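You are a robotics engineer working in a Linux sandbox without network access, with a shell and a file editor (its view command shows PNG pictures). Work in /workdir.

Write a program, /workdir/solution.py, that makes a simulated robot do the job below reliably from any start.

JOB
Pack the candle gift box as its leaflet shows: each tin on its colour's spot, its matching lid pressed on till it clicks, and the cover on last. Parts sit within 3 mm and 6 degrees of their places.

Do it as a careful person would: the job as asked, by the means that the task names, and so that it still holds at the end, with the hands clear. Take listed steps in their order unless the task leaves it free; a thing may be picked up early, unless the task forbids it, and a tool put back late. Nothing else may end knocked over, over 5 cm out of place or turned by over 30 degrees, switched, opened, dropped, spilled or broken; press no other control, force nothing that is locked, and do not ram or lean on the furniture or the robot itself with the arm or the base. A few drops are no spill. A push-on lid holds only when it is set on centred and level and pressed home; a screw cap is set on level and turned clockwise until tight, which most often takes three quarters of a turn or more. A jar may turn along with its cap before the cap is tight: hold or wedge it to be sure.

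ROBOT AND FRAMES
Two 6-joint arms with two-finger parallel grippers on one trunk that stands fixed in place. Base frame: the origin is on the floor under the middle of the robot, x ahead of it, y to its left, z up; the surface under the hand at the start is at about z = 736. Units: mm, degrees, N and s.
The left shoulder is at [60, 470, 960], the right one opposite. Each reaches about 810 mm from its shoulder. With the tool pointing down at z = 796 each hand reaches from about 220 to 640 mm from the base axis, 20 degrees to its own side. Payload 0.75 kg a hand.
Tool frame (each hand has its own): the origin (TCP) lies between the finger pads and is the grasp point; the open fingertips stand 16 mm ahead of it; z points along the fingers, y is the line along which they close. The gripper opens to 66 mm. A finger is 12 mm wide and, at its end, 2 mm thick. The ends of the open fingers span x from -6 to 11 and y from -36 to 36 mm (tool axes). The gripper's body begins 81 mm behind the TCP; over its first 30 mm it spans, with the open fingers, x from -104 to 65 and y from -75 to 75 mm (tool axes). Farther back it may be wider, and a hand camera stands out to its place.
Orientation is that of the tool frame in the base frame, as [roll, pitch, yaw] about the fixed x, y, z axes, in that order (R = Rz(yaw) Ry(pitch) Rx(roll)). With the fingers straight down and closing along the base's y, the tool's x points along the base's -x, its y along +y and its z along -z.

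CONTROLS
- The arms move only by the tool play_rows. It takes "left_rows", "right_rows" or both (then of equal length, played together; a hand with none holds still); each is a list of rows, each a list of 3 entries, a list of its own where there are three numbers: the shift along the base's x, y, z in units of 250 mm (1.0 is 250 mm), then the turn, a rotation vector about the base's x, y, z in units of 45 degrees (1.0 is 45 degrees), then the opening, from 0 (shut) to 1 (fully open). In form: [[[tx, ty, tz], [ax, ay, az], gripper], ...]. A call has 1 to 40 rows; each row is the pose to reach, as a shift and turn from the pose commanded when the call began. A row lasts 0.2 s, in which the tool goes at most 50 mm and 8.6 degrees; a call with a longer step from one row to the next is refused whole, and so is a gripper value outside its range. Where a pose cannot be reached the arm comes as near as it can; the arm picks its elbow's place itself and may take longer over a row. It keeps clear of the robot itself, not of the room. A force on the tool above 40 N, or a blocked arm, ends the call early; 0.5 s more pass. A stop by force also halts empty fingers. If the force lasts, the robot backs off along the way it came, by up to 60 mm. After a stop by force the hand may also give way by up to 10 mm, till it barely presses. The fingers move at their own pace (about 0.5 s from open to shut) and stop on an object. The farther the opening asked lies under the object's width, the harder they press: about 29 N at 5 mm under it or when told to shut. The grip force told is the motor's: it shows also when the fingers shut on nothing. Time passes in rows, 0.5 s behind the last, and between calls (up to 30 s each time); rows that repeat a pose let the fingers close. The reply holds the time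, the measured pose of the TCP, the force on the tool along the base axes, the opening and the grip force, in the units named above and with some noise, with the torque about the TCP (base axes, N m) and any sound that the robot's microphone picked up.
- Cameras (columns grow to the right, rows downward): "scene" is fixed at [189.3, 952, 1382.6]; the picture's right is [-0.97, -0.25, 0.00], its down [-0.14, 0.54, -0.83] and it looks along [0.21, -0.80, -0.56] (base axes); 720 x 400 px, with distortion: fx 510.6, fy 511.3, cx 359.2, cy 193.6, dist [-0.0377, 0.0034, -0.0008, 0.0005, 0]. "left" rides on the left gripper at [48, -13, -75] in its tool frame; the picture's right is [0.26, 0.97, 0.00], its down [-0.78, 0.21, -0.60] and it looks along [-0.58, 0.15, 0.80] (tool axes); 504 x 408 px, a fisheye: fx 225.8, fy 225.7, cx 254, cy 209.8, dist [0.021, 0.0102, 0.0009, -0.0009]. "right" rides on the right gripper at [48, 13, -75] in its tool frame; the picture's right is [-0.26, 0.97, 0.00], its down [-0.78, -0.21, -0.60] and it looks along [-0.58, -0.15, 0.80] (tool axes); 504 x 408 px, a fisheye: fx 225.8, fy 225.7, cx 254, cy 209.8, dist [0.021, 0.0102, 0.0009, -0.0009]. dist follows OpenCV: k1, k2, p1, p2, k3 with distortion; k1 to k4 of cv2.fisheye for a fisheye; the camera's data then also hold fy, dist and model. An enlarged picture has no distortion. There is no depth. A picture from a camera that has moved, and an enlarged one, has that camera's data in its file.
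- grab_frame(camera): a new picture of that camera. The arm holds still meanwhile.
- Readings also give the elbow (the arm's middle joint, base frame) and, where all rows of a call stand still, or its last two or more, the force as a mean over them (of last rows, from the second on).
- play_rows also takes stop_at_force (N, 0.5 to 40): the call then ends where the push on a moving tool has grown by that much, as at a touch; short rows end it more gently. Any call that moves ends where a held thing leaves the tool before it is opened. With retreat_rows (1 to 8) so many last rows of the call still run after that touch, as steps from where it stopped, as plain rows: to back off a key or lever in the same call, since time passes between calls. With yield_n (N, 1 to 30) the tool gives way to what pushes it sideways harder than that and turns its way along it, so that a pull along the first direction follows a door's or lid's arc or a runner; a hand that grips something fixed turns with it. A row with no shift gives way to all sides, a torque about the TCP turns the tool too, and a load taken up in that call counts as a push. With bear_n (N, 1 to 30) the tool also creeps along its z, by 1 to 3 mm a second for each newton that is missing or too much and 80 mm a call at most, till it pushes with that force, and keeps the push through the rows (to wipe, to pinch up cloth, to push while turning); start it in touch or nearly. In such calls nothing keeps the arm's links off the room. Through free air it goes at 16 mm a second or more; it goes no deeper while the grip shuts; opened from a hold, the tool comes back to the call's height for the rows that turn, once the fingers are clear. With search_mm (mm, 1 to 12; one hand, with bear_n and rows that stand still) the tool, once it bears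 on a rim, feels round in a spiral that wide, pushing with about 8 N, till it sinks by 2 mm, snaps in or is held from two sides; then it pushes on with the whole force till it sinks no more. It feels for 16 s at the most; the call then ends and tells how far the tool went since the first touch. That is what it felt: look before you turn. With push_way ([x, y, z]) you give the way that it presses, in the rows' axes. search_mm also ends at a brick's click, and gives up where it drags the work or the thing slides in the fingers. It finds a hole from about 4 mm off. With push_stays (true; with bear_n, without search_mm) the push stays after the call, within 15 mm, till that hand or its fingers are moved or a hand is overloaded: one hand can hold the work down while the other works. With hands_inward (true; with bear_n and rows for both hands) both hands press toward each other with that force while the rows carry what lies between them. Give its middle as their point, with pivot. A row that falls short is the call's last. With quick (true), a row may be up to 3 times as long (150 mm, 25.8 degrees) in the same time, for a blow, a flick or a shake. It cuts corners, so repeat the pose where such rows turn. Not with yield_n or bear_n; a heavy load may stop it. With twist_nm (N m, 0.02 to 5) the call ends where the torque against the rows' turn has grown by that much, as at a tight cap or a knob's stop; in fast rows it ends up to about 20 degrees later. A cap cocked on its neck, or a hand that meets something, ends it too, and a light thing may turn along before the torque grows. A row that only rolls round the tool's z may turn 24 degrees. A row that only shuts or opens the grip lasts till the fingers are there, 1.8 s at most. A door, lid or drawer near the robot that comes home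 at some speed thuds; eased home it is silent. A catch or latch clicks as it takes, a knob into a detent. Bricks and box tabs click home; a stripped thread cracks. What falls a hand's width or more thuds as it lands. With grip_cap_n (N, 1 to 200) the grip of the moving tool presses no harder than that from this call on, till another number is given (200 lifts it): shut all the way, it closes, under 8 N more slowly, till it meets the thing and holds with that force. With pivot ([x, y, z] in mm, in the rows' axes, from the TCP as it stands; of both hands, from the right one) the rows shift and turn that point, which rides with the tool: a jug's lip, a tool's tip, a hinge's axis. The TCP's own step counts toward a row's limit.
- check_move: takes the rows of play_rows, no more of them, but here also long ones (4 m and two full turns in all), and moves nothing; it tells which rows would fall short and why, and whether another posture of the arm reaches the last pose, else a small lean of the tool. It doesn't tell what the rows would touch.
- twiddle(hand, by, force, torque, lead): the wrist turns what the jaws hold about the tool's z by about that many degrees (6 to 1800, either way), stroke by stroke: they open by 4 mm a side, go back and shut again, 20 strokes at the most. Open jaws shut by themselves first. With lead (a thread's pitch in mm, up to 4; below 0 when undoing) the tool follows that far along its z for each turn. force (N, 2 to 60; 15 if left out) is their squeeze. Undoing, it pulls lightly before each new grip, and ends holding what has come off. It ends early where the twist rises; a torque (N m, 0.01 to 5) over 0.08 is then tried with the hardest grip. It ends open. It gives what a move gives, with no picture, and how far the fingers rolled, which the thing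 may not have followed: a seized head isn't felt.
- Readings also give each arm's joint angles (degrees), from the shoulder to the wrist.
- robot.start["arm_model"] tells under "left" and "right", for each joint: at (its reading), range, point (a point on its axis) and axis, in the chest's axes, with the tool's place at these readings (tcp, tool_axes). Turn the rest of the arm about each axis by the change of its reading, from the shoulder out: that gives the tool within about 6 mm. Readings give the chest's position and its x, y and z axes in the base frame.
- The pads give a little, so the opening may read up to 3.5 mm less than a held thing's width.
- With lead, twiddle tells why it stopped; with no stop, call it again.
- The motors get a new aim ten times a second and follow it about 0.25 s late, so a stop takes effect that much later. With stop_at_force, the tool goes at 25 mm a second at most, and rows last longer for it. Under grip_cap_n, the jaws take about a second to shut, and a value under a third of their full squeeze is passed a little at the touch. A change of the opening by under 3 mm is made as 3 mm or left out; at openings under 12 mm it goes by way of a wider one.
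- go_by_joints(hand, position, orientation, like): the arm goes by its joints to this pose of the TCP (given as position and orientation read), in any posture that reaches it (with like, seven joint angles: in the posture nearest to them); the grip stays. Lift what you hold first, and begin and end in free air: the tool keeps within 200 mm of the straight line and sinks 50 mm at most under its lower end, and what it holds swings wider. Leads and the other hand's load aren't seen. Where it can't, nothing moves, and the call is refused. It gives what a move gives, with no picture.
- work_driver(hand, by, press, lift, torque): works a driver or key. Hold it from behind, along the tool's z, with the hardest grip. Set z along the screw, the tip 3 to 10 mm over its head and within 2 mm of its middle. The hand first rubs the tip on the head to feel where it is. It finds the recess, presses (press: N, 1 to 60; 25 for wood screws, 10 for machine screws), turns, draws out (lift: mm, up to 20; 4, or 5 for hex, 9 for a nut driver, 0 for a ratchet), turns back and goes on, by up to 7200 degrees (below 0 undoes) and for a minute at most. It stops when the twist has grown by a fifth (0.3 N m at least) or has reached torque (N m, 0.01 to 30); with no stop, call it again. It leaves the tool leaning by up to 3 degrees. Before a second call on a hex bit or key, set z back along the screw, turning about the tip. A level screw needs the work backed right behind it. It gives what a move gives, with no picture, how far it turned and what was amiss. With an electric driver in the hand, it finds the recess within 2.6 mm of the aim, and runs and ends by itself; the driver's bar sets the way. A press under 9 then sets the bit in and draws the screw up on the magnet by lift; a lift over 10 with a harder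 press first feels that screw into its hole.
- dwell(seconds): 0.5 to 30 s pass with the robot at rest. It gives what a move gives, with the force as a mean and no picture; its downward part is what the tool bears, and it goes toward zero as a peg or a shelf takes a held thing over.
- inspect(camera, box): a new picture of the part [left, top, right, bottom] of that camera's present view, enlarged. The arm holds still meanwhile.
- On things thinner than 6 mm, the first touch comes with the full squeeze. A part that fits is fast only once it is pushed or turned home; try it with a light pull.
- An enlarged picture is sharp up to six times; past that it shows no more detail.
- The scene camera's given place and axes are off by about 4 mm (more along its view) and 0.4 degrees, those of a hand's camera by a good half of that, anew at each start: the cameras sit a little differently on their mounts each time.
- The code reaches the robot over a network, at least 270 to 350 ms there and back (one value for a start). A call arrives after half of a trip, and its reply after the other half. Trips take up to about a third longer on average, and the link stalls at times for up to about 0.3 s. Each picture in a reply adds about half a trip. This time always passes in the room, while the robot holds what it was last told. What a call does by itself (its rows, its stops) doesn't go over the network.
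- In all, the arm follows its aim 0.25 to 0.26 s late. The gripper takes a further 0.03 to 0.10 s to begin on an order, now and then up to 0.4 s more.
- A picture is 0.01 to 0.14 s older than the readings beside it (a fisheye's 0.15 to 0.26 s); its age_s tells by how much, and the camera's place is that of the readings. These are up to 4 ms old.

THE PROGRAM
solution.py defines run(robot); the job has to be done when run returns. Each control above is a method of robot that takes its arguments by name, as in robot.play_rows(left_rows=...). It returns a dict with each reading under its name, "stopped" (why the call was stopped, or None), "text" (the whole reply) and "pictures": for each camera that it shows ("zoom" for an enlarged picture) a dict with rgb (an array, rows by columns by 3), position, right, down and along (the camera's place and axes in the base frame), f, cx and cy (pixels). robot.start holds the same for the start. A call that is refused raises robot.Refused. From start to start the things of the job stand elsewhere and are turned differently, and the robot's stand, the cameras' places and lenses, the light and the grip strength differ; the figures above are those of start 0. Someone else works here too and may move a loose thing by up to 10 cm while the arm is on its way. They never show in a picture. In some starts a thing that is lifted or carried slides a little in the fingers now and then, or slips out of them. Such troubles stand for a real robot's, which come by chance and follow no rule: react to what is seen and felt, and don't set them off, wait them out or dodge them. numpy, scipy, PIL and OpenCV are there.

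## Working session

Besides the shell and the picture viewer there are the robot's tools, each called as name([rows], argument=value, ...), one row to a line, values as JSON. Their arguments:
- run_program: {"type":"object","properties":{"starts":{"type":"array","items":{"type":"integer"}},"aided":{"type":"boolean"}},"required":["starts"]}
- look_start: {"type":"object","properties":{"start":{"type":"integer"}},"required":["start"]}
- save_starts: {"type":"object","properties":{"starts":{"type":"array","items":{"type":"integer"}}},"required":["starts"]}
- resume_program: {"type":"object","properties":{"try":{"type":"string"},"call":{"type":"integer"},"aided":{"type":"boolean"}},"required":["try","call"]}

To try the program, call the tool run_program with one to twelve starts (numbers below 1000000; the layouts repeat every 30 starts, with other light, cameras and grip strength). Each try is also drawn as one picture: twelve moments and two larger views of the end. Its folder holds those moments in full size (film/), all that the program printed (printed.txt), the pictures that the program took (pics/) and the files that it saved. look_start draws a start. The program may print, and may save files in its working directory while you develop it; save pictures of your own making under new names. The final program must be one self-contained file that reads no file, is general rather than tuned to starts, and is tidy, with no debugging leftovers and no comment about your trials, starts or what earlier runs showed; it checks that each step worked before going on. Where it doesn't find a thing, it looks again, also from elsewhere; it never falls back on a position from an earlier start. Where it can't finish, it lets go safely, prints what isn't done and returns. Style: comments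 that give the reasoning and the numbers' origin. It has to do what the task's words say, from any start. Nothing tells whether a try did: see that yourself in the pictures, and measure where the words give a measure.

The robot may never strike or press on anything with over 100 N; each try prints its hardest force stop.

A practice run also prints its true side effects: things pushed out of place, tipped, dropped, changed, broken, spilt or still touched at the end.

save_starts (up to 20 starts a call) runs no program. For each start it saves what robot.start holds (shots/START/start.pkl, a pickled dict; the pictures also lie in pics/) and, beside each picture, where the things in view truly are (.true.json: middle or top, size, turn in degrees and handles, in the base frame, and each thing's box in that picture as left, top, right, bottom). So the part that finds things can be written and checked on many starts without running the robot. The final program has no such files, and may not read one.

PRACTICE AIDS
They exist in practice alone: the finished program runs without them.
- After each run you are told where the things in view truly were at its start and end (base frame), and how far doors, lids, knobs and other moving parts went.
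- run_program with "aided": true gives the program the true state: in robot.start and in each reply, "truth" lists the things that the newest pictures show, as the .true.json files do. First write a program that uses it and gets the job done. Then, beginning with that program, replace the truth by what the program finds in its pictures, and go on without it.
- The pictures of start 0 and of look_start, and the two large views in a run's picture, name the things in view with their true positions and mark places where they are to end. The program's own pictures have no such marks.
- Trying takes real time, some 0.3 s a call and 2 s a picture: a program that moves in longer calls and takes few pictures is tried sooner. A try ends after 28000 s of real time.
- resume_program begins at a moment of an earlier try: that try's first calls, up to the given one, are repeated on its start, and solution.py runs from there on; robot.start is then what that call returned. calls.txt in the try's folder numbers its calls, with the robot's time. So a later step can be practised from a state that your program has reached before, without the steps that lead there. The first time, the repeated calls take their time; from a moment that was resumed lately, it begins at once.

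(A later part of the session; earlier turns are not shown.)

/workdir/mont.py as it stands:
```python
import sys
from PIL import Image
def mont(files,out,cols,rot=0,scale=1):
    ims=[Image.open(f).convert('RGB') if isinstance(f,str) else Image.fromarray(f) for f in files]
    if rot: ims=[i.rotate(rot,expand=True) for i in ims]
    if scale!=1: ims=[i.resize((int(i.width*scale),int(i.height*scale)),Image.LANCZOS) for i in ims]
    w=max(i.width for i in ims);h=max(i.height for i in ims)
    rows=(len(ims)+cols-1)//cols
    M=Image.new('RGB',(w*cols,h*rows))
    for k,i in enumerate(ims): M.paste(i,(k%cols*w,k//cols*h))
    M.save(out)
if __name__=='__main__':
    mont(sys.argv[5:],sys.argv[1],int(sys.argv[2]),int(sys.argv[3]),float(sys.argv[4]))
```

```bash
cd /workdir && ls && wc -l src/*.py && cat src/00_head.py src/10_geom.py src/20_solids.py
```

```text
a1.py
a2.py
a3.py
a4.py
a5.py
a6.py
a7.py
b1.py
b2.py
b3.py
dev.py
exp.py
exp0.py
lib.py
mont.py
pics
runs
shapes_dev.py
shots
solution.py
src
start0
stats.py
t1.py
tmp
vis.py
   14 src/00_head.py
  112 src/10_geom.py
   86 src/20_solids.py
  166 src/30_things.py
  243 src/40_world.py
  273 src/50_arm.py
  210 src/60_sight.py
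 1104 total
"""Pack the candle gift box."""
import itertools

import cv2
import numpy as np
from numpy import degrees, radians
from numpy.linalg import inv, norm
from scipy.spatial import ConvexHull
from scipy.spatial.transform import Rotation

HANDS = ("left", "right")
UP = np.array([0.0, 0.0, 1.0])


# ---------------------------------------------------------------- poses
# A pose is a 4 x 4 matrix in mm; a twist is [shift in mm, rotation vector].

def rot(vector):
    return cv2.Rodrigues(np.asarray(vector, float))[0]


def rotvec(matrix):
    return Rotation.from_matrix(matrix).as_rotvec()


def pose(position=(0, 0, 0), matrix=None):
    T = np.eye(4)
    T[:3, 3] = position
    if matrix is not None:
        T[:3, :3] = matrix
    return T


def flat(x, y, z=0.0, yaw=0.0):
    """A level pose; yaw in degrees."""
    return pose((x, y, z), rot(UP * radians(yaw)))


def yaw_of(T):
    return degrees(np.arctan2(T[1, 0], T[0, 0]))


def tilt_of(T):
    return degrees(np.arccos(np.clip(T[2, 2], -1, 1)))


def wrap(angle, period=360):
    return (angle + period / 2) % period - period / 2


def apply(T, points):
    return np.asarray(points, float) @ T[:3, :3].T + T[:3, 3]


def raised(T, height):
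    return pose(UP * height) @ T


def twist_to(A, B):
    """The twist, in base axes, that takes pose A to pose B."""
    return np.r_[B[:3, 3] - A[:3, 3], rotvec(B[:3, :3] @ A[:3, :3].T)]


def twisted(T, twist):
    return pose(T[:3, 3] + twist[:3], rot(twist[3:]) @ T[:3, :3])


def unit(v):
    return v / (norm(v, axis=-1, keepdims=True) + 1e-12)


def squared_up(matrix):
    """The rotation nearest to a matrix that was given with few digits."""
    u, _, v = np.linalg.svd(matrix)
    return u @ v


# ---------------------------------------------------------------- pictures

class Picture:
    """A hand camera's picture, fisheye or enlarged."""

    def __init__(self, hand, data):
        self.hand = hand
        self.rgb = np.asarray(data["rgb"], np.float32)
        self.focal = np.array([data["f"], data.get("fy", data["f"])], float)
        self.centre = np.array([data["cx"], data["cy"]], float)
        self.k = data["dist"] if data.get("model") == "fisheye" else None
        axes = np.c_[data["right"], data["down"], data["along"]]
        self.read = pose(data["position"], squared_up(axes))

    def _stretch(self, angle):
        a, k = angle * angle, self.k
        return 1 + a * (k[0] + a * (k[1] + a * (k[2] + a * k[3])))

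    def project(self, points):
        """Pixels of points given in the camera's frame."""
        side = norm(points[..., :2], axis=-1) + 1e-9
        # Beyond 1.45 rad nothing is in view, and the lens formula folds back.
        angle = np.minimum(np.arctan2(side, points[..., 2]), 1.45)
        radius = np.tan(angle) if self.k is None else angle * self._stretch(angle)
        return self.centre + self.focal * points[..., :2] * (radius / side)[..., None]

    def rays(self, pixels):
        xy = (pixels - self.centre) / self.focal
        radius = norm(xy, axis=-1, keepdims=True) + 1e-9
        angle = np.arctan(radius)
        if self.k is not None:
            for _ in range(6):
                angle = np.minimum(radius / self._stretch(angle), 1.6)
        return np.concatenate([xy * np.sin(angle) / radius, np.cos(angle)], -1)

    def shows(self, pixels):
        """Whether pixels lie in the frame and in the fisheye's lit circle."""
        size = np.array(self.rgb.shape[1::-1])
        inside = ((pixels > 2) & (pixels < size - 3)).all(-1)
        if self.k is not None:
            inside &= norm(pixels - size / 2, axis=-1) < size[0] / 2 - 10
        return inside

    def colours(self, pixels):
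        """Colours at a two-dimensional array of pixels."""
        return cv2.remap(self.rgb, pixels.astype(np.float32), None, cv2.INTER_LINEAR,
                         borderMode=cv2.BORDER_REPLICATE)


# ---------------------------------------------------------------- solids
# Things are modelled from convex solids, so that both their edges and the
# colours on either side of an edge can be foretold for any view.

# Colours of faces that look upward, read from the hand cameras' pictures. The
# fourth number tells how far the brightness can be trusted: bare metal mirrors.
PAINT = {
    "orange": (235, 125, 45, 1), "blue": (55, 105, 195, 1), "green": (65, 155, 80, 1),
    "yellow": (228, 188, 50, 1), "pink": (228, 140, 178, 1), "purple": (125, 72, 178, 1),
    "table": (135, 138, 142, 1), "teal": (44, 82, 82, 1), "cream": (215, 208, 190, 1),
    "card": (178, 146, 100, 1), "wood": (178, 122, 72, 1), "gold": (205, 172, 72, 1),
    "brown": (140, 86, 76, 1), "paper": (215, 207, 188, 1), "metal": (215, 218, 222, 0.3),
    "finger": (48, 46, 45, 1), "groove": (95, 62, 36, 1), "sheet": (250, 248, 244, 1),
    "blind": (0, 0, 0, 0),
}
EDGE_STEP = 2.5  # mm between the points tried along an edge


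class Hull:
    """The convex hull of some corners."""

    def __init__(self, corners, paint):
        self.corners, self.paint = np.asarray(corners, float), PAINT[paint]
        hull = ConvexHull(self.corners)
        self.planes = np.unique(hull.equations.round(6), axis=0)
        pairs = {tuple(sorted(set(hull.simplices[i]) & set(hull.simplices[j])))
                 for i, near in enumerate(hull.neighbors) for j in near
                 if hull.equations[i, :3] @ hull.equations[j, :3] < 0.97}
        points, ways = [], []
        for a, b in self.corners[sorted(pairs)]:
            n = max(1, int(norm(b - a) / EDGE_STEP + 0.37))
            points.append(a + (b - a) * ((np.arange(n) + 0.5) / n)[:, None])
            ways.append(np.tile(unit(b - a), (n, 1)))
        self.points, self.ways = np.vstack(points), np.vstack(ways)

    def edges(self, eye):
        return self.points, self.ways

    def hit(self, eye, rays):
        """Distance along each ray (inf for a miss) and the normal there."""
        slope = rays @ self.planes[:, :3].T
        slope[slope == 0] = 1e-12
        t = -(self.planes[:, :3] @ eye + self.planes[:, 3]) / slope
        entries = np.where(slope < 0, t, -np.inf)
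        enter, leave = entries.max(1), np.where(slope > 0, t, np.inf).min(1)
        return (np.where((enter < leave) & (enter > 0), enter, np.inf),
                self.planes[entries.argmax(1), :3])


def block(xs, ys, zs, paint):
    return Hull(list(itertools.product(xs, ys, zs)), paint)


class Drum:
    """An upright cylinder."""

    def __init__(self, radius, zs, paint, at=(0, 0)):
        self.radius, self.zs, self.at, self.paint = radius, zs, np.r_[at, 0.0], PAINT[paint]
        a = np.linspace(0, 2 * np.pi, 56, endpoint=False)
        ring = np.c_[np.cos(a), np.sin(a), 0 * a]
        self.corners = np.vstack([self.at + radius * ring + UP * z for z in zs])
        self.ways = np.tile(np.cross(UP, ring), (2, 1))

    def edges(self, eye):
        """The two rims, and the two lines where the side turns out of view."""
        x, y, _ = eye - self.at
        half = np.arccos(min(1.0, self.radius / (np.hypot(x, y) + 1e-9)))
        heights = np.linspace(*self.zs, 6)[1:-1]
        sides = [self.at + (self.radius * np.cos(a), self.radius * np.sin(a), z)
                 for a in np.arctan2(y, x) + np.array([-half, half]) for z in heights]
        return np.vstack([self.corners, sides]), np.vstack([self.ways, [UP] * len(sides)])

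    def hit(self, eye, rays):
        o = eye - self.at
        a = rays[:, 0] ** 2 + rays[:, 1] ** 2 + 1e-12
        b = rays[:, :2] @ o[:2]
        square = b * b - a * (o[:2] @ o[:2] - self.radius ** 2)
        root = np.sqrt(np.maximum(square, 0))
        low, high = ((z - o[2]) / (rays[:, 2] + 1e-12) for z in self.zs)
        wall, cap = (-b - root) / a, np.minimum(low, high)
        enter, leave = np.maximum(wall, cap), np.minimum((root - b) / a, np.maximum(low, high))
        normal = np.where((cap > wall)[:, None], -np.sign(rays[:, 2:]) * UP,
                          (o + rays * wall[:, None]) * (1, 1, 0) / self.radius)
        return np.where((square > 0) & (enter < leave) & (enter > 0), enter, np.inf), normal
```

```bash
cd /workdir && cat src/30_things.py src/40_world.py
```

```text
# ---------------------------------------------------------------- the kit
# Sizes were measured by fitting these models to close pictures of the parts.
# Each thing's frame lies in the middle of its foot, x along its length, z up.

TABLE_Z = 738.0  # the given 736 mm, give or take the stand; refined by the cameras

# The box: x points to the matchbox pocket. Its walls are 3 mm thick.
BOX_HALF, BOX_RIM, BOX_FLOOR = (105.8, 62.2), 32.6, 3.2
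WELL_X, WELL_Y, POCKET_X = (-103.0, 75.9), 59.3, (78.9, 103.0)
WELL_MIDDLE, PITCH, SPOT_RADIUS = -13.5, 60.5, 16.8
# The colours in the leaflet's order, and where their spots are printed.
COLOURS = ("orange", "blue", "green", "yellow", "pink", "purple")
SPOTS = {colour: (WELL_MIDDLE + PITCH * (1 - i % 3), PITCH * (i // 3 - 0.5))
         for i, colour in enumerate(COLOURS)}
CROSSINGS = (WELL_MIDDLE + PITCH / 2, WELL_MIDDLE - PITCH / 2)

LONG_HALF, SHORT_HALF, DIVIDER_HEIGHT = 88.5, 58.4, 27.9
RACK_SLOTS, RACK_FLOOR = (36.0, 0.0, -36.0), 5.0
TIN_RADIUS, TIN_SHOULDER, TIN_TOP, NECK_RADIUS = 26.0, 31.0, 41.6, 24.0
LID_RADIUS, LID_HEIGHT = 26.3, 13.9
MATCHBOX_HALF, MATCHBOX_HEIGHT = (54.9, 9.8), 42.0
COVER_HALF, COVER_TOP, BOW_TOP = (110.6, 67.0), 34.8, 57.0
SHEET_HALF, SHEET_LENGTH, SHEET_LEAN = 211.0, 300.0, radians(30.5)


def both(half):
    return -half, half


def box_solids():
    (x, y), walls = BOX_HALF, (0, BOX_RIM)
    solids = [block(both(x), (s * WELL_Y, s * y), walls, "teal") for s in (-1, 1)]
    solids += [block(xs, both(WELL_Y), walls, "teal")
               for xs in ((-x, WELL_X[0]), (WELL_X[1], POCKET_X[0]), (POCKET_X[1], x))]
    solids += [block(WELL_X, both(WELL_Y), (0, BOX_FLOOR), "cream"),
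               block(POCKET_X, both(WELL_Y), (0, BOX_FLOOR), "teal")]
    solids += [Drum(SPOT_RADIUS, (2, BOX_FLOOR + 0.02), c, SPOTS[c]) for c in COLOURS]
    # Pairs of ribs, 3.8 mm apart and bevelled at the top, guide the dividers' ends.
    for s in (-1, 1):
        rib = [(s * 1.9, BOX_FLOOR), (s * 4.9, BOX_FLOOR), (s * 4.9, 30.1), (s * 1.9, 28.5)]
        for wall, inward in zip(WELL_X, (4.1, -4.1)):
            solids.append(Hull([(wall + d, u, z) for d in (0, inward) for u, z in rib], "teal"))
        for at, side in itertools.product(CROSSINGS, (-1, 1)):
            solids.append(Hull([(at + u, side * (WELL_Y - d), z)
                                for d in (0, 4.1) for u, z in rib], "teal"))
    return solids


def divider_solids(half, notches, web):
    """A 3 mm card; at each notch only the web's heights are left."""
    ends = [-half] + [at + d for at in notches for d in both(2.0)] + [half]
    solids = [block(ends[i:i + 2], both(1.4), (0, DIVIDER_HEIGHT), "card")
              for i in range(0, len(ends), 2)]
    return solids + [block((at - 2, at + 2), both(1.4), web, "card") for at in notches]


def rack_solids():
    grooves = [block(both(half + 3), (y - 2.8, y + 2.8), (11, 12.22), "groove")
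               for half, y in zip((LONG_HALF, SHORT_HALF, SHORT_HALF), RACK_SLOTS)]
    return [block(both(100), both(48), (0, 12.2), "wood")] + grooves


def tin_solids(colour):
    """Body, neck, label and wax."""
    return [Drum(TIN_RADIUS - 0.05, (0, TIN_SHOULDER), "metal"),
            Drum(NECK_RADIUS, (TIN_SHOULDER, TIN_TOP - 0.5), "metal"),
            Drum(TIN_RADIUS, (4.2, 26.2), colour),
            Drum(21.8, (TIN_TOP - 0.1, TIN_TOP), colour)]


def matchbox_solids():
    xs, ys, top = both(MATCHBOX_HALF[0]), both(MATCHBOX_HALF[1]), MATCHBOX_HEIGHT
    return [block(xs, ys, (0, top - 0.05), "paper"), block(xs, ys, (top - 0.05, top), "brown")]


def cover_solids():
    """Shell, two ribbons, and the bow, whose folds are not modelled."""
    (x, y), ribbon = COVER_HALF, both(9.2)
    return [block(both(x), both(y), (0, COVER_TOP), "teal"),
            block(both(x + 0.1), ribbon, (0, COVER_TOP + 0.1), "gold"),
            block(ribbon, both(y + 0.1), (0, COVER_TOP + 0.1), "gold"),
            block(both(31), both(10.5), (COVER_TOP, BOW_TOP + 1), "blind")]


def on_sheet(x, up, proud=0.0):
    """A point of the leaflet, which leans back from its foot."""
    s, c = np.sin(SHEET_LEAN), np.cos(SHEET_LEAN)
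    return x, up * s - proud * c, up * c + proud * s


def leaflet_solids():
    """The sheet and its boldest drawing, the shut box from above."""
    def patch(xs, ups, proud, paint):
        return Hull([on_sheet(*p) for p in itertools.product(xs, ups, (-2, proud))], paint)
    return [patch(both(SHEET_HALF), (0, SHEET_LENGTH), 0, "sheet"),
            patch((46, 160), (10.4, 79.3), 0.05, "teal"),
            patch((46, 160), (40.1, 49.6), 0.1, "gold"),
            patch((98.3, 107.7), (10.4, 79.3), 0.1, "gold")]


def finger_solids(side):
    """A finger, y counted outward from its pad: the exact tip, and the rest roughly."""
    tip = [(x, y, 15.7) for x in (-0.3, 9.6) for y in (0, 1.8)]
    tip += [(18, 0, -25), (18.1, 18.3, -25), (-14.1, 3.6, -25), (-14.1, 18.3, -25)]
    rest = [(x, y, z) for z, xs, ys in ((-14, (-13, 16.5), (-0.3, 14)), (-40, (-36, 27), (-0.5, 23)),
                                        (-54, (-36, 27), (-1, 23)), (-82, (-26, 20), (-1, 24)))
            for x in xs for y in ys]
    mirror = np.array([1, side, 1])
    return [Hull(tip * mirror, "finger"), Hull(rest * mirror, "blind")]


# The gripper's rail, its motor, and the bracket that stands out at its back (tool axes).
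PALM = (((-26, 22), (-76, 76), (-108, -81)), ((-30, 25), (-28, 28), (-215, -108)),
        ((-106, -30), (-24, 24), (-160, -100)))

# Ranges of hue (degrees), saturation and value by which a paint is searched for.
HUES = {
    "orange": (10, 36, 0.5, 1, 0.4, 1), "yellow": (39, 64, 0.42, 1, 0.4, 1),
    "green": (100, 152, 0.28, 1, 0.25, 1), "blue": (200, 234, 0.48, 1, 0.25, 1),
    "purple": (250, 293, 0.28, 1, 0.2, 1), "pink": (297, 356, 0.15, 0.65, 0.45, 1),
    "teal": (150, 206, 0.22, 1, 0.08, 0.6), "gold": (36, 64, 0.35, 1, 0.35, 1),
    "wood": (16, 43, 0.33, 0.8, 0.25, 1), "brown": (-14, 22, 0.24, 0.62, 0.25, 0.85),
    "white": (0, 360, 0, 0.26, 0.5, 1),
}


def grid(xs, ys, z):
    return np.array([(x, y, z) for x in xs for y in ys], float)


def ring(radius, z, n=10):
    a = np.linspace(0, 2 * np.pi, n, endpoint=False)
    return np.c_[radius * np.cos(a), radius * np.sin(a), np.full(n, z)]


def outline(x, y, z):
    return np.vstack([grid(np.linspace(-x, x, 7)[1:-1], both(y), z),
                      grid(both(x), np.linspace(-y, y, 5)[1:-1], z)])


def probes(kind, colour):
    """How a thing is recognised: groups of (paint, 1 if there or -1 if not, points)."""
    if kind in ("tin", "lid"):
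        top, radius = (TIN_TOP, 21.8) if kind == "tin" else (LID_HEIGHT, LID_RADIUS)
        return [(colour, 1, ring(radius - 5, top)), (colour, 1, ring(9, top, 5)),
                (colour, -1, ring(radius + 5, top, 14))]
    if kind == "box":
        spots = [(c, 1, ring(9, BOX_FLOOR, 4) + (*SPOTS[c], 0)) for c in COLOURS]
        return spots + 2 * [("white", 1, grid(CROSSINGS, (-25, 0, 25), BOX_FLOOR)),
                            ("teal", 1, outline(104, 61, BOX_RIM / 2))]
    if kind == "cover":
        return [("teal", 1, grid((-100, -60, -20, 20, 60, 100), (-58, -22, 22, 58), COVER_TOP)),
                ("gold", 1, grid((-100, -75, -50, 50, 75, 100), both(4), COVER_TOP)),
                ("gold", 1, grid(both(4), (-58, -40, -25, 25, 40, 58), COVER_TOP))]
    if kind == "rack":
        return [("wood", 1, outline(94, 42, 12)), ("wood", -1, outline(107, 55, 12)),
                ("wood", 1, grid((-60, 0, 60), both(18), 12))]
    if kind == "matchbox":
        return [("brown", 1, grid(np.linspace(-49, 49, 7), both(4), MATCHBOX_HEIGHT))] * 2 + [
            ("brown", -1, outline(61, 16, MATCHBOX_HEIGHT))]
    return [("teal", 1, np.array([on_sheet(x, u) for x in (54, 88, 118, 152) for u in (22, 68)])),
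            ("gold", 1, np.array([on_sheet(x, 45) for x in (56, 80, 126, 150)]
                                 + [on_sheet(103, u) for u in (22, 68)])),
            ("white", 1, np.array([on_sheet(x, u) for x in (20, 36, 170, 186) for u in (22, 68)]))]


# ---------------------------------------------------------------- the estimate

def spread(x, y, z, rx, ry, rz):
    """Standard deviations of a pose, in mm and degrees."""
    return np.r_[x, y, z, radians([rx, ry, rz])]


class Body:
    """A rigid thing whose pose, in its parent's frame, is being estimated."""

    def __init__(self, name, solids, parent, local, index=None):
        self.name, self.solids, self.parent, self.local = name, solids, parent, local
        self.index = index
        self.known = True
        self.astray = False     # not where it was last seen, and not yet found again
        if solids:
            corners = np.vstack([s.corners for s in solids])
            self.low, self.high = corners.min(0), corners.max(0)
            self.middle = (self.low + self.high) / 2
            self.bounds = block(*zip(self.low, self.high), "blind")

    @property
    def pose(self):
        return self.local if self.parent is None else self.parent.pose @ self.local

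    def lineage(self):
        return [self] + (self.parent.lineage() if self.parent else [])

    def sensitivity(self, points, pulls):
        """How far points move along pulls (both in base axes) for each unknown."""
        T = self.pose
        return np.c_[pulls @ T[:3, :3], np.cross(points - T[:3, 3], pulls) @ T[:3, :3]]

    def correct(self, change):
        self.local = self.local @ pose(change[:3], rot(change[3:]))


PROFILE_STEP = 0.8                                  # px
PROFILE = (np.arange(10) - 4.5) * PROFILE_STEP      # across an edge
WINDOW = np.exp(-0.5 * (PROFILE / 2.4) ** 2)
WINDOW /= WINDOW.sum()
BLUR = np.exp(-0.5 * ((PROFILE[:, None] - PROFILE) / 0.85) ** 2)
BLUR /= BLUR.sum(1, keepdims=True)
# Brightness and two colour differences. Colour weighs more: shadows keep it.
FEATURES = np.array([[1 / 3, 1 / 3, 1 / 3], [1.1, -1.1, 0], [0.55, 0.55, -1.1]], np.float32).T


class World:
    """One Kalman filter over the arms' errors and the poses of all things."""

    def __init__(self):
        self.cov = np.zeros((0, 0))
        self.nodes = []
        self.table = self.add("table", [], None, flat(0, 0, TABLE_Z), spread(0, 0, 9, 0, 0, 0))

    def enrol(self, node, deviations):
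        n = len(self.cov)
        self.cov = np.pad(self.cov, (0, len(deviations)))
        node.index = np.arange(n, len(self.cov))
        self.loosen(node, deviations)
        self.nodes.append(node)
        return node

    def add(self, name, solids, parent, local, deviations):
        return self.enrol(Body(name, solids, parent, local), deviations)

    def loosen(self, node, deviations):
        self.cov[node.index, node.index] += np.square(deviations)

    def put(self, body, parent, deviations, local=None):
        """Start a body's estimate afresh, under a new parent."""
        body.local = inv(parent.pose) @ body.pose if local is None else local
        body.parent, body.known = parent, True
        self.cov[body.index, :] = self.cov[:, body.index] = 0
        self.loosen(body, deviations)

    def snapshot(self):
        return self.cov.copy(), [dict(vars(node)) for node in self.nodes]

    def restore(self, snapshot):
        self.cov = snapshot[0].copy()
        for node, fields in zip(self.nodes, snapshot[1]):
            vars(node).update(fields)

    def bodies(self):
        return [n for n in self.nodes if n.solids and n.known]

    def cast(self, eye, rays, bodies=None):
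        """Distance and paint of what each ray meets first."""
        depth = (self.table.local[2, 3] - eye[2]) / np.minimum(rays[:, 2], -1e-3)
        paint = np.tile(np.array(PAINT["table"], float), (len(rays), 1))
        for body in self.bodies() if bodies is None else bodies:
            T = body.pose
            origin, ways = apply(inv(T), eye), rays @ T[:3, :3]
            near = np.flatnonzero(body.bounds.hit(origin, ways)[0] < depth)
            if not len(near):
                continue
            ways = ways[near]
            for solid in body.solids:
                t, normal = solid.hit(origin, ways)
                first = t < depth[near]
                met = near[first]
                depth[met], paint[met] = t[first], solid.paint
                # Upright faces are about 0.65 times as bright as level ones.
                paint[met, :3] *= (0.65 + 0.35 * np.maximum(normal[first] @ T[2, :3], 0))[:, None]
        return depth, paint

    def foretell(self, picture, camera):
        """The edge points that should show, each with the colours across it."""
        eye, to_camera = camera[:3, 3], inv(camera)
        bodies = self.bodies()
        points, ways, owner = [], [], []
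        for i, body in enumerate(bodies):
            T = body.pose
            origin = apply(inv(T), eye)
            for solid in body.solids:
                p, w = solid.edges(origin)
                points.append(apply(T, p))
                ways.append(w @ T[:3, :3].T)
                owner.append(np.full(len(p), i))
        points, ways, owner = np.vstack(points), np.vstack(ways), np.concatenate(owner)
        pixels = picture.project(apply(to_camera, points))
        keep = np.flatnonzero(picture.shows(pixels))
        distance = norm(points[keep] - eye, axis=1)
        keep = keep[self.cast(eye, unit(points[keep] - eye))[0] > distance - 0.4]
        along = picture.project(apply(to_camera, points[keep] + 0.1 * ways[keep])) - pixels[keep]
        across = unit(along)[:, ::-1] * (1, -1)
        # One point for each 4 px square and direction is all that a picture can tell apart.
        sector = np.arctan2(across[:, 1], across[:, 0]) % np.pi // (np.pi / 3)
        cell = np.c_[pixels[keep] // 4, sector] @ (1, 1000, 1000000)
        order = np.random.default_rng(0).permutation(len(keep))
        once = order[np.unique(cell[order], return_index=True)[1]]
        keep, across = keep[once], across[once]
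        line = pixels[keep, None] + across[:, None] * PROFILE[:, None]
        paint = self.cast(eye, picture.rays(line).reshape(-1, 3) @ camera[:3, :3].T)[1]
        paint = paint.reshape(len(keep), len(PROFILE), 4)
        trust = paint[..., 3].min(1)
        gain = np.c_[trust, np.ones((len(keep), 2))][:, None]
        look = paint[..., :3] @ FEATURES
        look /= (look[..., 0] @ WINDOW + 15)[:, None, None]
        half = len(PROFILE) // 2
        good = (trust > 0) & (norm(((look[:, half] - look[:, half - 1]) * gain[:, 0]), axis=1) > 0.2)
        keep = keep[good]
        return dict(number=keep, points=points[keep], pixels=pixels[keep], across=across[good],
                    look=BLUR @ look[good], gain=gain[good],
                    owners={b: owner[keep] == i for i, b in enumerate(bodies)
                            if (owner[keep] == i).any()})

    @staticmethod
    def match(picture, edges, reach):
        """For each edge point, its four best matches within reach: offsets (px), scores."""
        steps, width = int(reach / PROFILE_STEP) + 1, len(PROFILE)
        places = (np.arange(2 * steps + width) - steps - (width - 1) / 2) * PROFILE_STEP
        across = edges["across"][:, None]
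        line = edges["pixels"][:, None] + across * places[:, None]
        along = across[..., ::-1] * (1, -1)
        seen = sum(picture.colours(line + along * s) for s in (-1, 0, 1)) / 3 @ FEATURES
        band = np.zeros((2 * steps + 1, len(places)), np.float32)
        for i in range(len(band)):
            band[i, i:i + width] = WINDOW
        mean = band @ seen
        level = mean[..., 0] + 15
        power = (np.maximum(band @ seen ** 2 - mean ** 2, 0) * edges["gain"] ** 2).sum(2) / level ** 2
        tint = WINDOW @ edges["look"]
        shape = (edges["look"] - tint[:, None]) * edges["gain"]
        size = np.sqrt((shape ** 2).sum(2) @ WINDOW)[:, None]
        kernel = (shape * edges["gain"] * WINDOW[:, None]).astype(np.float32)
        product = sum(seen[:, i:i + len(band)] @ kernel[:, i, :, None] for i in range(width))[..., 0]
        likeness = np.maximum(product, 0) / level / size / np.sqrt(power + (0.22 * size) ** 2)
        off_colour = norm(mean[..., 1:] / level[..., None] - tint[:, None, 1:], axis=2)
        allowed = 0.16 + 0.3 * norm(tint[:, 1:], axis=1, keepdims=True)
        score = likeness ** 4 * np.exp(-0.5 * (off_colour / allowed) ** 2)
        score *= picture.shows(line[:, width // 2:width // 2 + len(band)])
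        # The edge lies where the plain correlation peaks; a parabola gives the fraction.
        a, b, c = product[:, :-2], product[:, 1:-1], product[:, 2:]
        score = score[:, 1:-1] * ((b > a) & (b >= c))
        offset = np.arange(1 - steps, steps) + np.clip(
            0.5 * (c - a) / np.maximum(2 * b - a - c, 1e-9), -0.5, 0.5)
        best = np.argsort(-score, 1)[:, :4]
        return (np.take_along_axis(offset, best, 1) * PROFILE_STEP,
                np.take_along_axis(score, best, 1))

    def jacobian(self, picture, lens, edges):
        """Pixels that each edge point moves across its edge, for each unknown."""
        camera, points = lens.pose, edges["points"]
        local = apply(inv(camera), points)
        pulls = np.stack([((picture.project(local + 0.01 * e) - edges["pixels"])
                           * edges["across"]).sum(1) / 0.01 for e in np.eye(3)], 1)
        pulls = pulls @ camera[:3, :3].T
        J = np.zeros((len(points), len(self.cov)))
        for body, own in edges["owners"].items():
            for node in body.lineage():
                J[np.ix_(own, node.index)] += node.sensitivity(points[own], pulls[own])
        for node in lens.lineage():
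            J[:, node.index] -= node.sensitivity(points, pulls)
        return J

    def shift(self, change):
        for node in self.nodes:
            node.correct(change[node.index])

    def observe(self, picture, lens):
        """Fit the estimate to a picture. Gives (points foretold, share found) for each body."""
        values, vectors = np.linalg.eigh(self.cov)
        root = (vectors * np.sqrt(np.maximum(values, 0)))[:, values > 1e-13]
        identity = np.eye(root.shape[1])
        state = np.zeros(len(identity))
        for attempt in range(4):
            edges = self.foretell(picture, lens.pose)
            if len(edges["points"]) < 5:
                return {}
            J = self.jacobian(picture, lens, edges) @ root
            doubt = norm(J, axis=1)
            widths = np.clip(1.2 * doubt, 1.0, (14, 4, 2, 2)[attempt])
            offsets, scores = self.match(picture, edges, 2 * widths.max() + 2)
            # Points of one body share their errors: count each body as 40 points at most.
            share = np.ones(len(J))
            for own in edges["owners"].values():
                share[own] = min(1.0, 40 / own.sum())
            step = np.zeros_like(state)
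            # Matches are weighed by their nearness, ever more narrowly.
            while True:
                miss = offsets - (J @ step)[:, None]
                vote = scores * np.exp(-0.5 * (miss / np.maximum(widths, 0.7)[:, None]) ** 2)
                total = vote.sum(1) + 1e-12
                weight = share * total / (total + 0.25) / np.maximum(0.5, 0.6 * widths) ** 2
                information = identity + J.T @ (J * weight[:, None])
                step = np.linalg.solve(information,
                                       J.T @ (weight * (vote * offsets).sum(1) / total) - state)
                if widths.max() < 0.5:
                    break
                widths = widths * 0.8
            state += step
            self.shift(root @ step)
            if np.abs(J @ step).max() < 2.5:
                break
        self.cov = root @ inv(information) @ root.T
        miss = offsets - (J @ step)[:, None]
        found = ((np.abs(miss) < 1.1) & (scores > 0.2)).any(1)
        self.last = (edges, offsets, scores, miss, found)  # DEV
        return {b: (int(own.sum()), found[own].mean()) for b, own in edges["owners"].items()}
```

```bash
cd /workdir && cat src/50_arm.py lib.py t1.py
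```

```text
# ---------------------------------------------------------------- the arms

class Trouble(Exception):
    """A step did not go as planned."""


JOINTS = [0, 1, 3, 4, 5, 6]     # the third of the seven readings belongs to no joint
WRIST_LENGTH = 200.0            # wrist to TCP, from the arm model
REACH = (235.0, 594.0)          # shoulder to wrist; the arm is straight at 606 mm
FULL_GAP = 66.0
STRAIGHT_DOWN = np.diag([-1.0, 1.0, -1.0])
# A joint stops short of its aim by its friction, and hangs below it by its load
# (for a lever of 500 mm). Both were measured by swinging the joints to and fro.
FRICTION = radians([0.18, 0.68, 0.38, 0.12, 0.10, 0.22])
SAG = radians([0.0, 1.15, 0.7, 3.0, 1.5, 0.0])
# The cameras' places in the tool frame, as the task gives them.
LENS_PLACE = {"left": (48, -13, -75), "right": (48, 13, -75)}


def tool_axes(yaw, lean):
    """Fingers down, camera facing yaw, the wrist leaning back from there (degrees).

    The fingers always close along a level line, so upright things stay upright.
    """
    return rot(UP * radians(yaw)) @ rot((0, -radians(lean), 0)) @ STRAIGHT_DOWN


def heading(T):
    """The yaw of tool_axes for a tool pose."""
    return degrees(np.arctan2(-T[0, 1], T[1, 1]))


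def wrist_of(T):
    return T[:3, 3] - WRIST_LENGTH * T[:3, 2]


class Arm:
    """One arm. Its joints' zero errors and its camera's seat are part of the estimate."""

    solids = ()

    def __init__(self, robot, world, hand):
        self.robot, self.world, self.hand = robot, world, hand
        start, model = robot.start, robot.start["arm_model"][hand]
        chest = np.array(start["chest position"], float)
        self.zero = radians(model["at"])[JOINTS]
        self.limits = radians(model["range"])[JOINTS]
        self.points = np.array(model["point"])[JOINTS] + chest
        self.axes = unit(np.array(model["axis"])[JOINTS])
        self.home = pose(model["tcp"] + chest, squared_up(np.array(model["tool_axes"]).T))
        self.shoulder = self.points[1]
        self.q = self.zero.copy()
        self.read(start)
        self.mount = inv(self.chain(self.q)[0]) @ Picture(hand, start["pictures"][hand]).read

        self.parent = world.add("stand", [], None, pose(self.shoulder), spread(2, 2, 1, 0.6, 0.6, 0.3))
        self.offsets = np.zeros(6)
        world.enrol(self, radians([1.2, 0.7, 0.7, 3.5, 2.0, 2.0]))
        # However the joints are off, the fingertips are within some 5 mm of their reading.
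        J, own = self.chain(self.q)[1][:3], np.ix_(self.index, self.index)
        world.cov[own] = inv(inv(world.cov[own]) + J.T @ J / 5 ** 2)
        self.tool = world.add("palm", [block(*b, "blind") for b in PALM], self, np.eye(4), np.zeros(6))
        self.lens = world.add("lens", [], self.tool, pose(LENS_PLACE[hand], self.mount[:3, :3]),
                              spread(1.8, 1.8, 2.2, 0.3, 0.3, 0.3))
        self.fingers = {s: world.add("finger", finger_solids(s), self.tool, np.eye(4), np.zeros(6))
                        for s in (-1, 1)}
        self.set_fingers()

        # Rows count from the commanded pose, which is not told. At the start it points
        # straight down, and the arm hangs below it by its sag.
        aim = self.chain(self.q + self.sag(self.q))[0]
        self.command = pose(aim[:3, 3], tool_axes(heading(aim), 0))
        self.side = np.zeros(6)         # which way each joint last moved, from -1 to 1
        self.trim = np.zeros((2, 6))    # learnt extra aim, after moving down and after up
        self.opening = 1.0
        self.held = None

    # -- kinematics

    def chain(self, q):
        """The tool's pose, its Jacobian and the joints' axes for these angles."""
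        T, points, axes = np.eye(4), [], []
        for axis, point, turn in zip(self.axes, self.points, q - self.zero):
            points.append(apply(T, point))
            axes.append(T[:3, :3] @ axis)
            R = rot(axis * turn)
            T = T @ pose(point - R @ point, R)
        T, axes = T @ self.home, np.array(axes)
        return T, np.c_[np.cross(axes, T[:3, 3] - np.array(points)), axes].T

    def solve(self, T, q):
        """Joint angles near q for a pose of the bare chain, or None."""
        q = q.copy()
        for _ in range(40):
            now, J = self.chain(q)
            error = twist_to(now, T)
            if np.abs(error).max() < 1e-5:
                return q
            step = np.linalg.lstsq(J, error, rcond=None)[0]
            q += step * min(1.0, 0.3 / np.abs(step).max())
        return None

    def stand(self):
        return self.parent.pose @ pose(-self.shoulder)

    def true_pose(self, q):
        return self.stand() @ self.chain(q + self.offsets)[0]

    @property
    def pose(self):
        return self.true_pose(self.q)

    def sensitivity(self, points, pulls):
        (T, J), S = self.chain(self.q + self.offsets), self.stand()
        pulls, arms = pulls @ S[:3, :3], apply(inv(S), points) - T[:3, 3]
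        return np.c_[pulls, np.cross(arms, pulls)] @ J

    def correct(self, change):
        self.offsets = self.offsets + change

    def lineage(self):
        return [self, self.parent]

    def stretch(self, T):
        return norm(wrist_of(T) - self.parent.local[:3, 3])

    def angles_for(self, T, near=None):
        """The readings at which the tool truly has this pose, or None."""
        near = self.zero if near is None else near
        q = self.solve(inv(self.stand()) @ T, near + self.offsets)
        if q is None:
            return None
        q -= self.offsets
        margin = radians(4)
        return q if ((q > self.limits[:, 0] + margin) & (q < self.limits[:, 1] - margin)).all() else None

    def reaches(self, T):
        """In reach, and 20 degrees clear of the straight wrist, where it would flip."""
        if not REACH[0] < self.stretch(T) < REACH[1]:
            return False
        q = self.angles_for(T)
        return q is not None and q[4] > radians(20)

    def sag(self, q):
        """The hand's weight acts about 120 mm behind the TCP."""
        T, J = self.chain(q)
        return SAG * (J[2] + np.cross(J[3:].T, -120 * T[:3, 2])[:, 2]) / 500

    # -- moving

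    def read(self, reply):
        h = self.hand
        T = pose(reply[h + "_position"],
                 Rotation.from_euler("xyz", reply[h + "_orientation"], degrees=True).as_matrix())
        self.q = radians(reply[h + "_joint angles"])[JOINTS]
        self.refine(T)
        self.gap = reply[h + "_finger_gap"]
        self.force = np.array(reply[h + "_ft_force"], float)

    def refine(self, T):
        """Angles are told to 0.1 degrees, a millimetre at the tool; a pose tells them finer."""
        q = self.solve(T, self.q)
        if q is not None:
            self.q = q

    def set_fingers(self):
        for side, finger in self.fingers.items():
            finger.local = pose((0, side * self.gap / 2, 0))

    def aim(self, q):
        """The pose to command so that the joints come to rest at q."""
        up = (1 + self.side) / 2
        extra = self.sag(q) + FRICTION * self.side + (1 - up) * self.trim[0] + up * self.trim[1]
        return self.chain(q + extra)[0]

    def send(self, aims, **options):
        """Play commanded poses, split up as the limits of rows and calls demand."""
        steps, last = [], self.command
        for aim in aims:
            twist = twist_to(last, aim)
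            n = int(max(norm(twist[:3]) / 48, degrees(norm(twist[3:])) / 8.4)) + 1
            steps += [twisted(last, twist * (i + 1) / n) for i in range(n)]
            last = aim
        for first in range(0, len(steps), 40):
            part = steps[first:first + 40]
            twists = [twist_to(self.command, T) for T in part]
            rows = [[(t[:3] / 250).tolist(), (degrees(t[3:]) / 45).tolist(), float(self.opening)]
                    for t in twists]
            try:
                reply = self.robot.play_rows(**{self.hand + "_rows": rows}, **options)
            except self.robot.Refused as refusal:
                raise Trouble(f"a move was refused: {refusal}") from None
            self.read(reply)
            self.set_fingers()
            self.command = part[-1]
            if reply["stopped"]:
                # The robot now holds about where it stopped.
                self.side = np.zeros(6)
                self.command = self.aim(self.q)
                raise Trouble(f"the {self.hand} arm was stopped: {reply['stopped']}")
        return reply

    def follow(self, path, rest=2, free=True):
        """Go through joint angles, aiming past each joint's friction; learn from the miss."""
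        aims, last = [], self.q
        for q in path:
            before = self.side
            self.side = np.clip(before + (q - last) / radians(0.08), -1, 1)
            if not aims and np.abs((self.side - before) * FRICTION).max() > radians(0.3):
                aims.append(self.aim(last))     # take up the slack, so that all start together
            aims.append(self.aim(q))
            last = q
        start = self.q
        reply = self.send(aims + aims[-1:] * rest)
        if free and rest:
            moved = (np.abs(self.side) == 1) & (np.ptp([start, *path], axis=0) > radians(0.25))
            miss = np.clip(last - self.q, -radians(1), radians(1)) * moved
            same = np.array([self.side < 0, self.side > 0])
            self.trim = np.clip(self.trim + miss * np.where(same, 0.7, 0.35), -0.08, 0.08)
        return reply

    def line(self, start, goal, step):
        """Poses from start to goal, easing in and out. The wrist goes straight, so it
        stays in reach; the tool's height changes evenly."""
        turn = wrap(heading(goal) - heading(start))
        lean = rotvec(rot(-UP * radians(turn)) @ goal[:3, :3] @ start[:3, :3].T)
        length = max(norm(goal[:3, 3] - start[:3, 3]), 6 * np.hypot(turn, degrees(norm(lean))))
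        n = int(1.3 * length / step) + 1
        poses = []
        for u in np.arange(1, n + 1) / n:
            u -= 0.3 * np.sin(2 * np.pi * u) / (2 * np.pi)
            R = rot(UP * radians(turn) * u) @ rot(lean * u) @ start[:3, :3]
            place = (1 - u) * wrist_of(start) + u * wrist_of(goal) + WRIST_LENGTH * R[:, 2]
            place[2] = (1 - u) * start[2, 3] + u * goal[2, 3]
            poses.append(pose(place, R))
        return poses

    def go(self, *goals, step=40.0, rest=2, free=True):
        """Move the tool through true poses, step mm a row at most."""
        path, q, start = [], self.q, self.pose
        for goal in goals:
            for T in self.line(start, goal, step):
                q = self.angles_for(T, q)
                if q is None:
                    raise Trouble(f"the {self.hand} arm cannot reach {T[:3, 3].round()}")
                path.append(q)
            start = goal
        return self.follow(path, rest, free)

    def settle(self, goal, within, tries=4):
        """Come to rest on a pose in free air, every joint ready to go on downward.

        An approach from the same side repeats within 0.4 mm, so each one is
        trimmed by the miss of the one before.
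        """
        q, above = self.angles_for(goal, self.q), self.angles_for(raised(goal, 5), self.q)
        if q is None or above is None:
            raise Trouble(f"the {self.hand} arm cannot reach {goal[:3, 3].round()}")
        down = q - above
        side = np.where(np.abs(down) > radians(0.04), np.sign(down), np.where(self.side < 0, -1, 1))
        back = side * np.maximum(np.abs(down), radians(0.35))
        for _ in range(tries):
            error = twist_to(self.pose, goal)
            if norm(error[:2]) < within and abs(error[2]) < 2 * within and norm(error[3:]) < within / 80:
                return
            self.follow([q - back, q - back, q - back / 2, q])

    def grip(self, gap, **options):
        """Set the fingers' gap (mm) with the arm at rest."""
        self.opening = float(np.clip(gap / FULL_GAP, 0, 1))
        return self.send([self.command] * 3, **options)


import os;os.environ['OPENBLAS_NUM_THREADS']='1'
import pickle,time,json,glob,sys
for f in sorted(glob.glob('/workdir/src/*.py')): exec(compile(open(f).read(),f,'exec'))
np.set_printoptions(suppress=True,precision=2,linewidth=200)
from mont import mont
def overlay(pic,W,sc=2):
    e,off,s,miss,found=W.last
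    im=cv2.resize(pic.rgb.astype(np.uint8),None,fx=sc,fy=sc,interpolation=cv2.INTER_CUBIC)
    for p,f in zip(e['pixels']+e['across']*(off-miss)[:,:1],found): cv2.circle(im,tuple(((p+.5)*sc-.5).round().astype(int)),1,(0,255,0) if f else(255,0,0),-1)
    return im
def tname(n): return {'teal gift box':'box','teal box cover':'cover','long matchbox':'matchbox'}.get(n) or n.replace('candle ','').replace('tin lid','lid')
from lib import *
import multiprocessing as mp
class Rb: pass
def one(s):
    rb=Rb();rb.start=pickle.load(open(f'shots/{s}/start.pkl','rb'));t0=time.time();S=Scene(rb);tr={}
    for c in('left','right','scene'):
        for t in json.load(open(f'shots/{s}/pics/000_{c}.true.json'))['things']: tr[tname(t['name'])]=t
    for h in HANDS: S.digest(S.arms[h],Picture(h,rb.start['pictures'][h]))
    er={b.name:round(float(norm(b.pose[:2,3]-tr[b.name]['centre'][:2])),1) for b in S.things if b.known and b.name in tr}
    return f"{s} {time.time()-t0:.0f}s dz {S.table.local[2,3]-tr['box']['foot_top_z'][0]:.1f} med {np.median(list(er.values())):.1f} bad { {k:v for k,v in er.items() if v>15} } missing {[b.name for b in S.things if not b.known and b.kind!='divider']} leaf {S.leaflet.local[:2,3].round()} {yaw_of(S.leaflet.local):.0f}"
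with mp.Pool(2) as P: print('\n'.join(P.map(one,range(20))))
```

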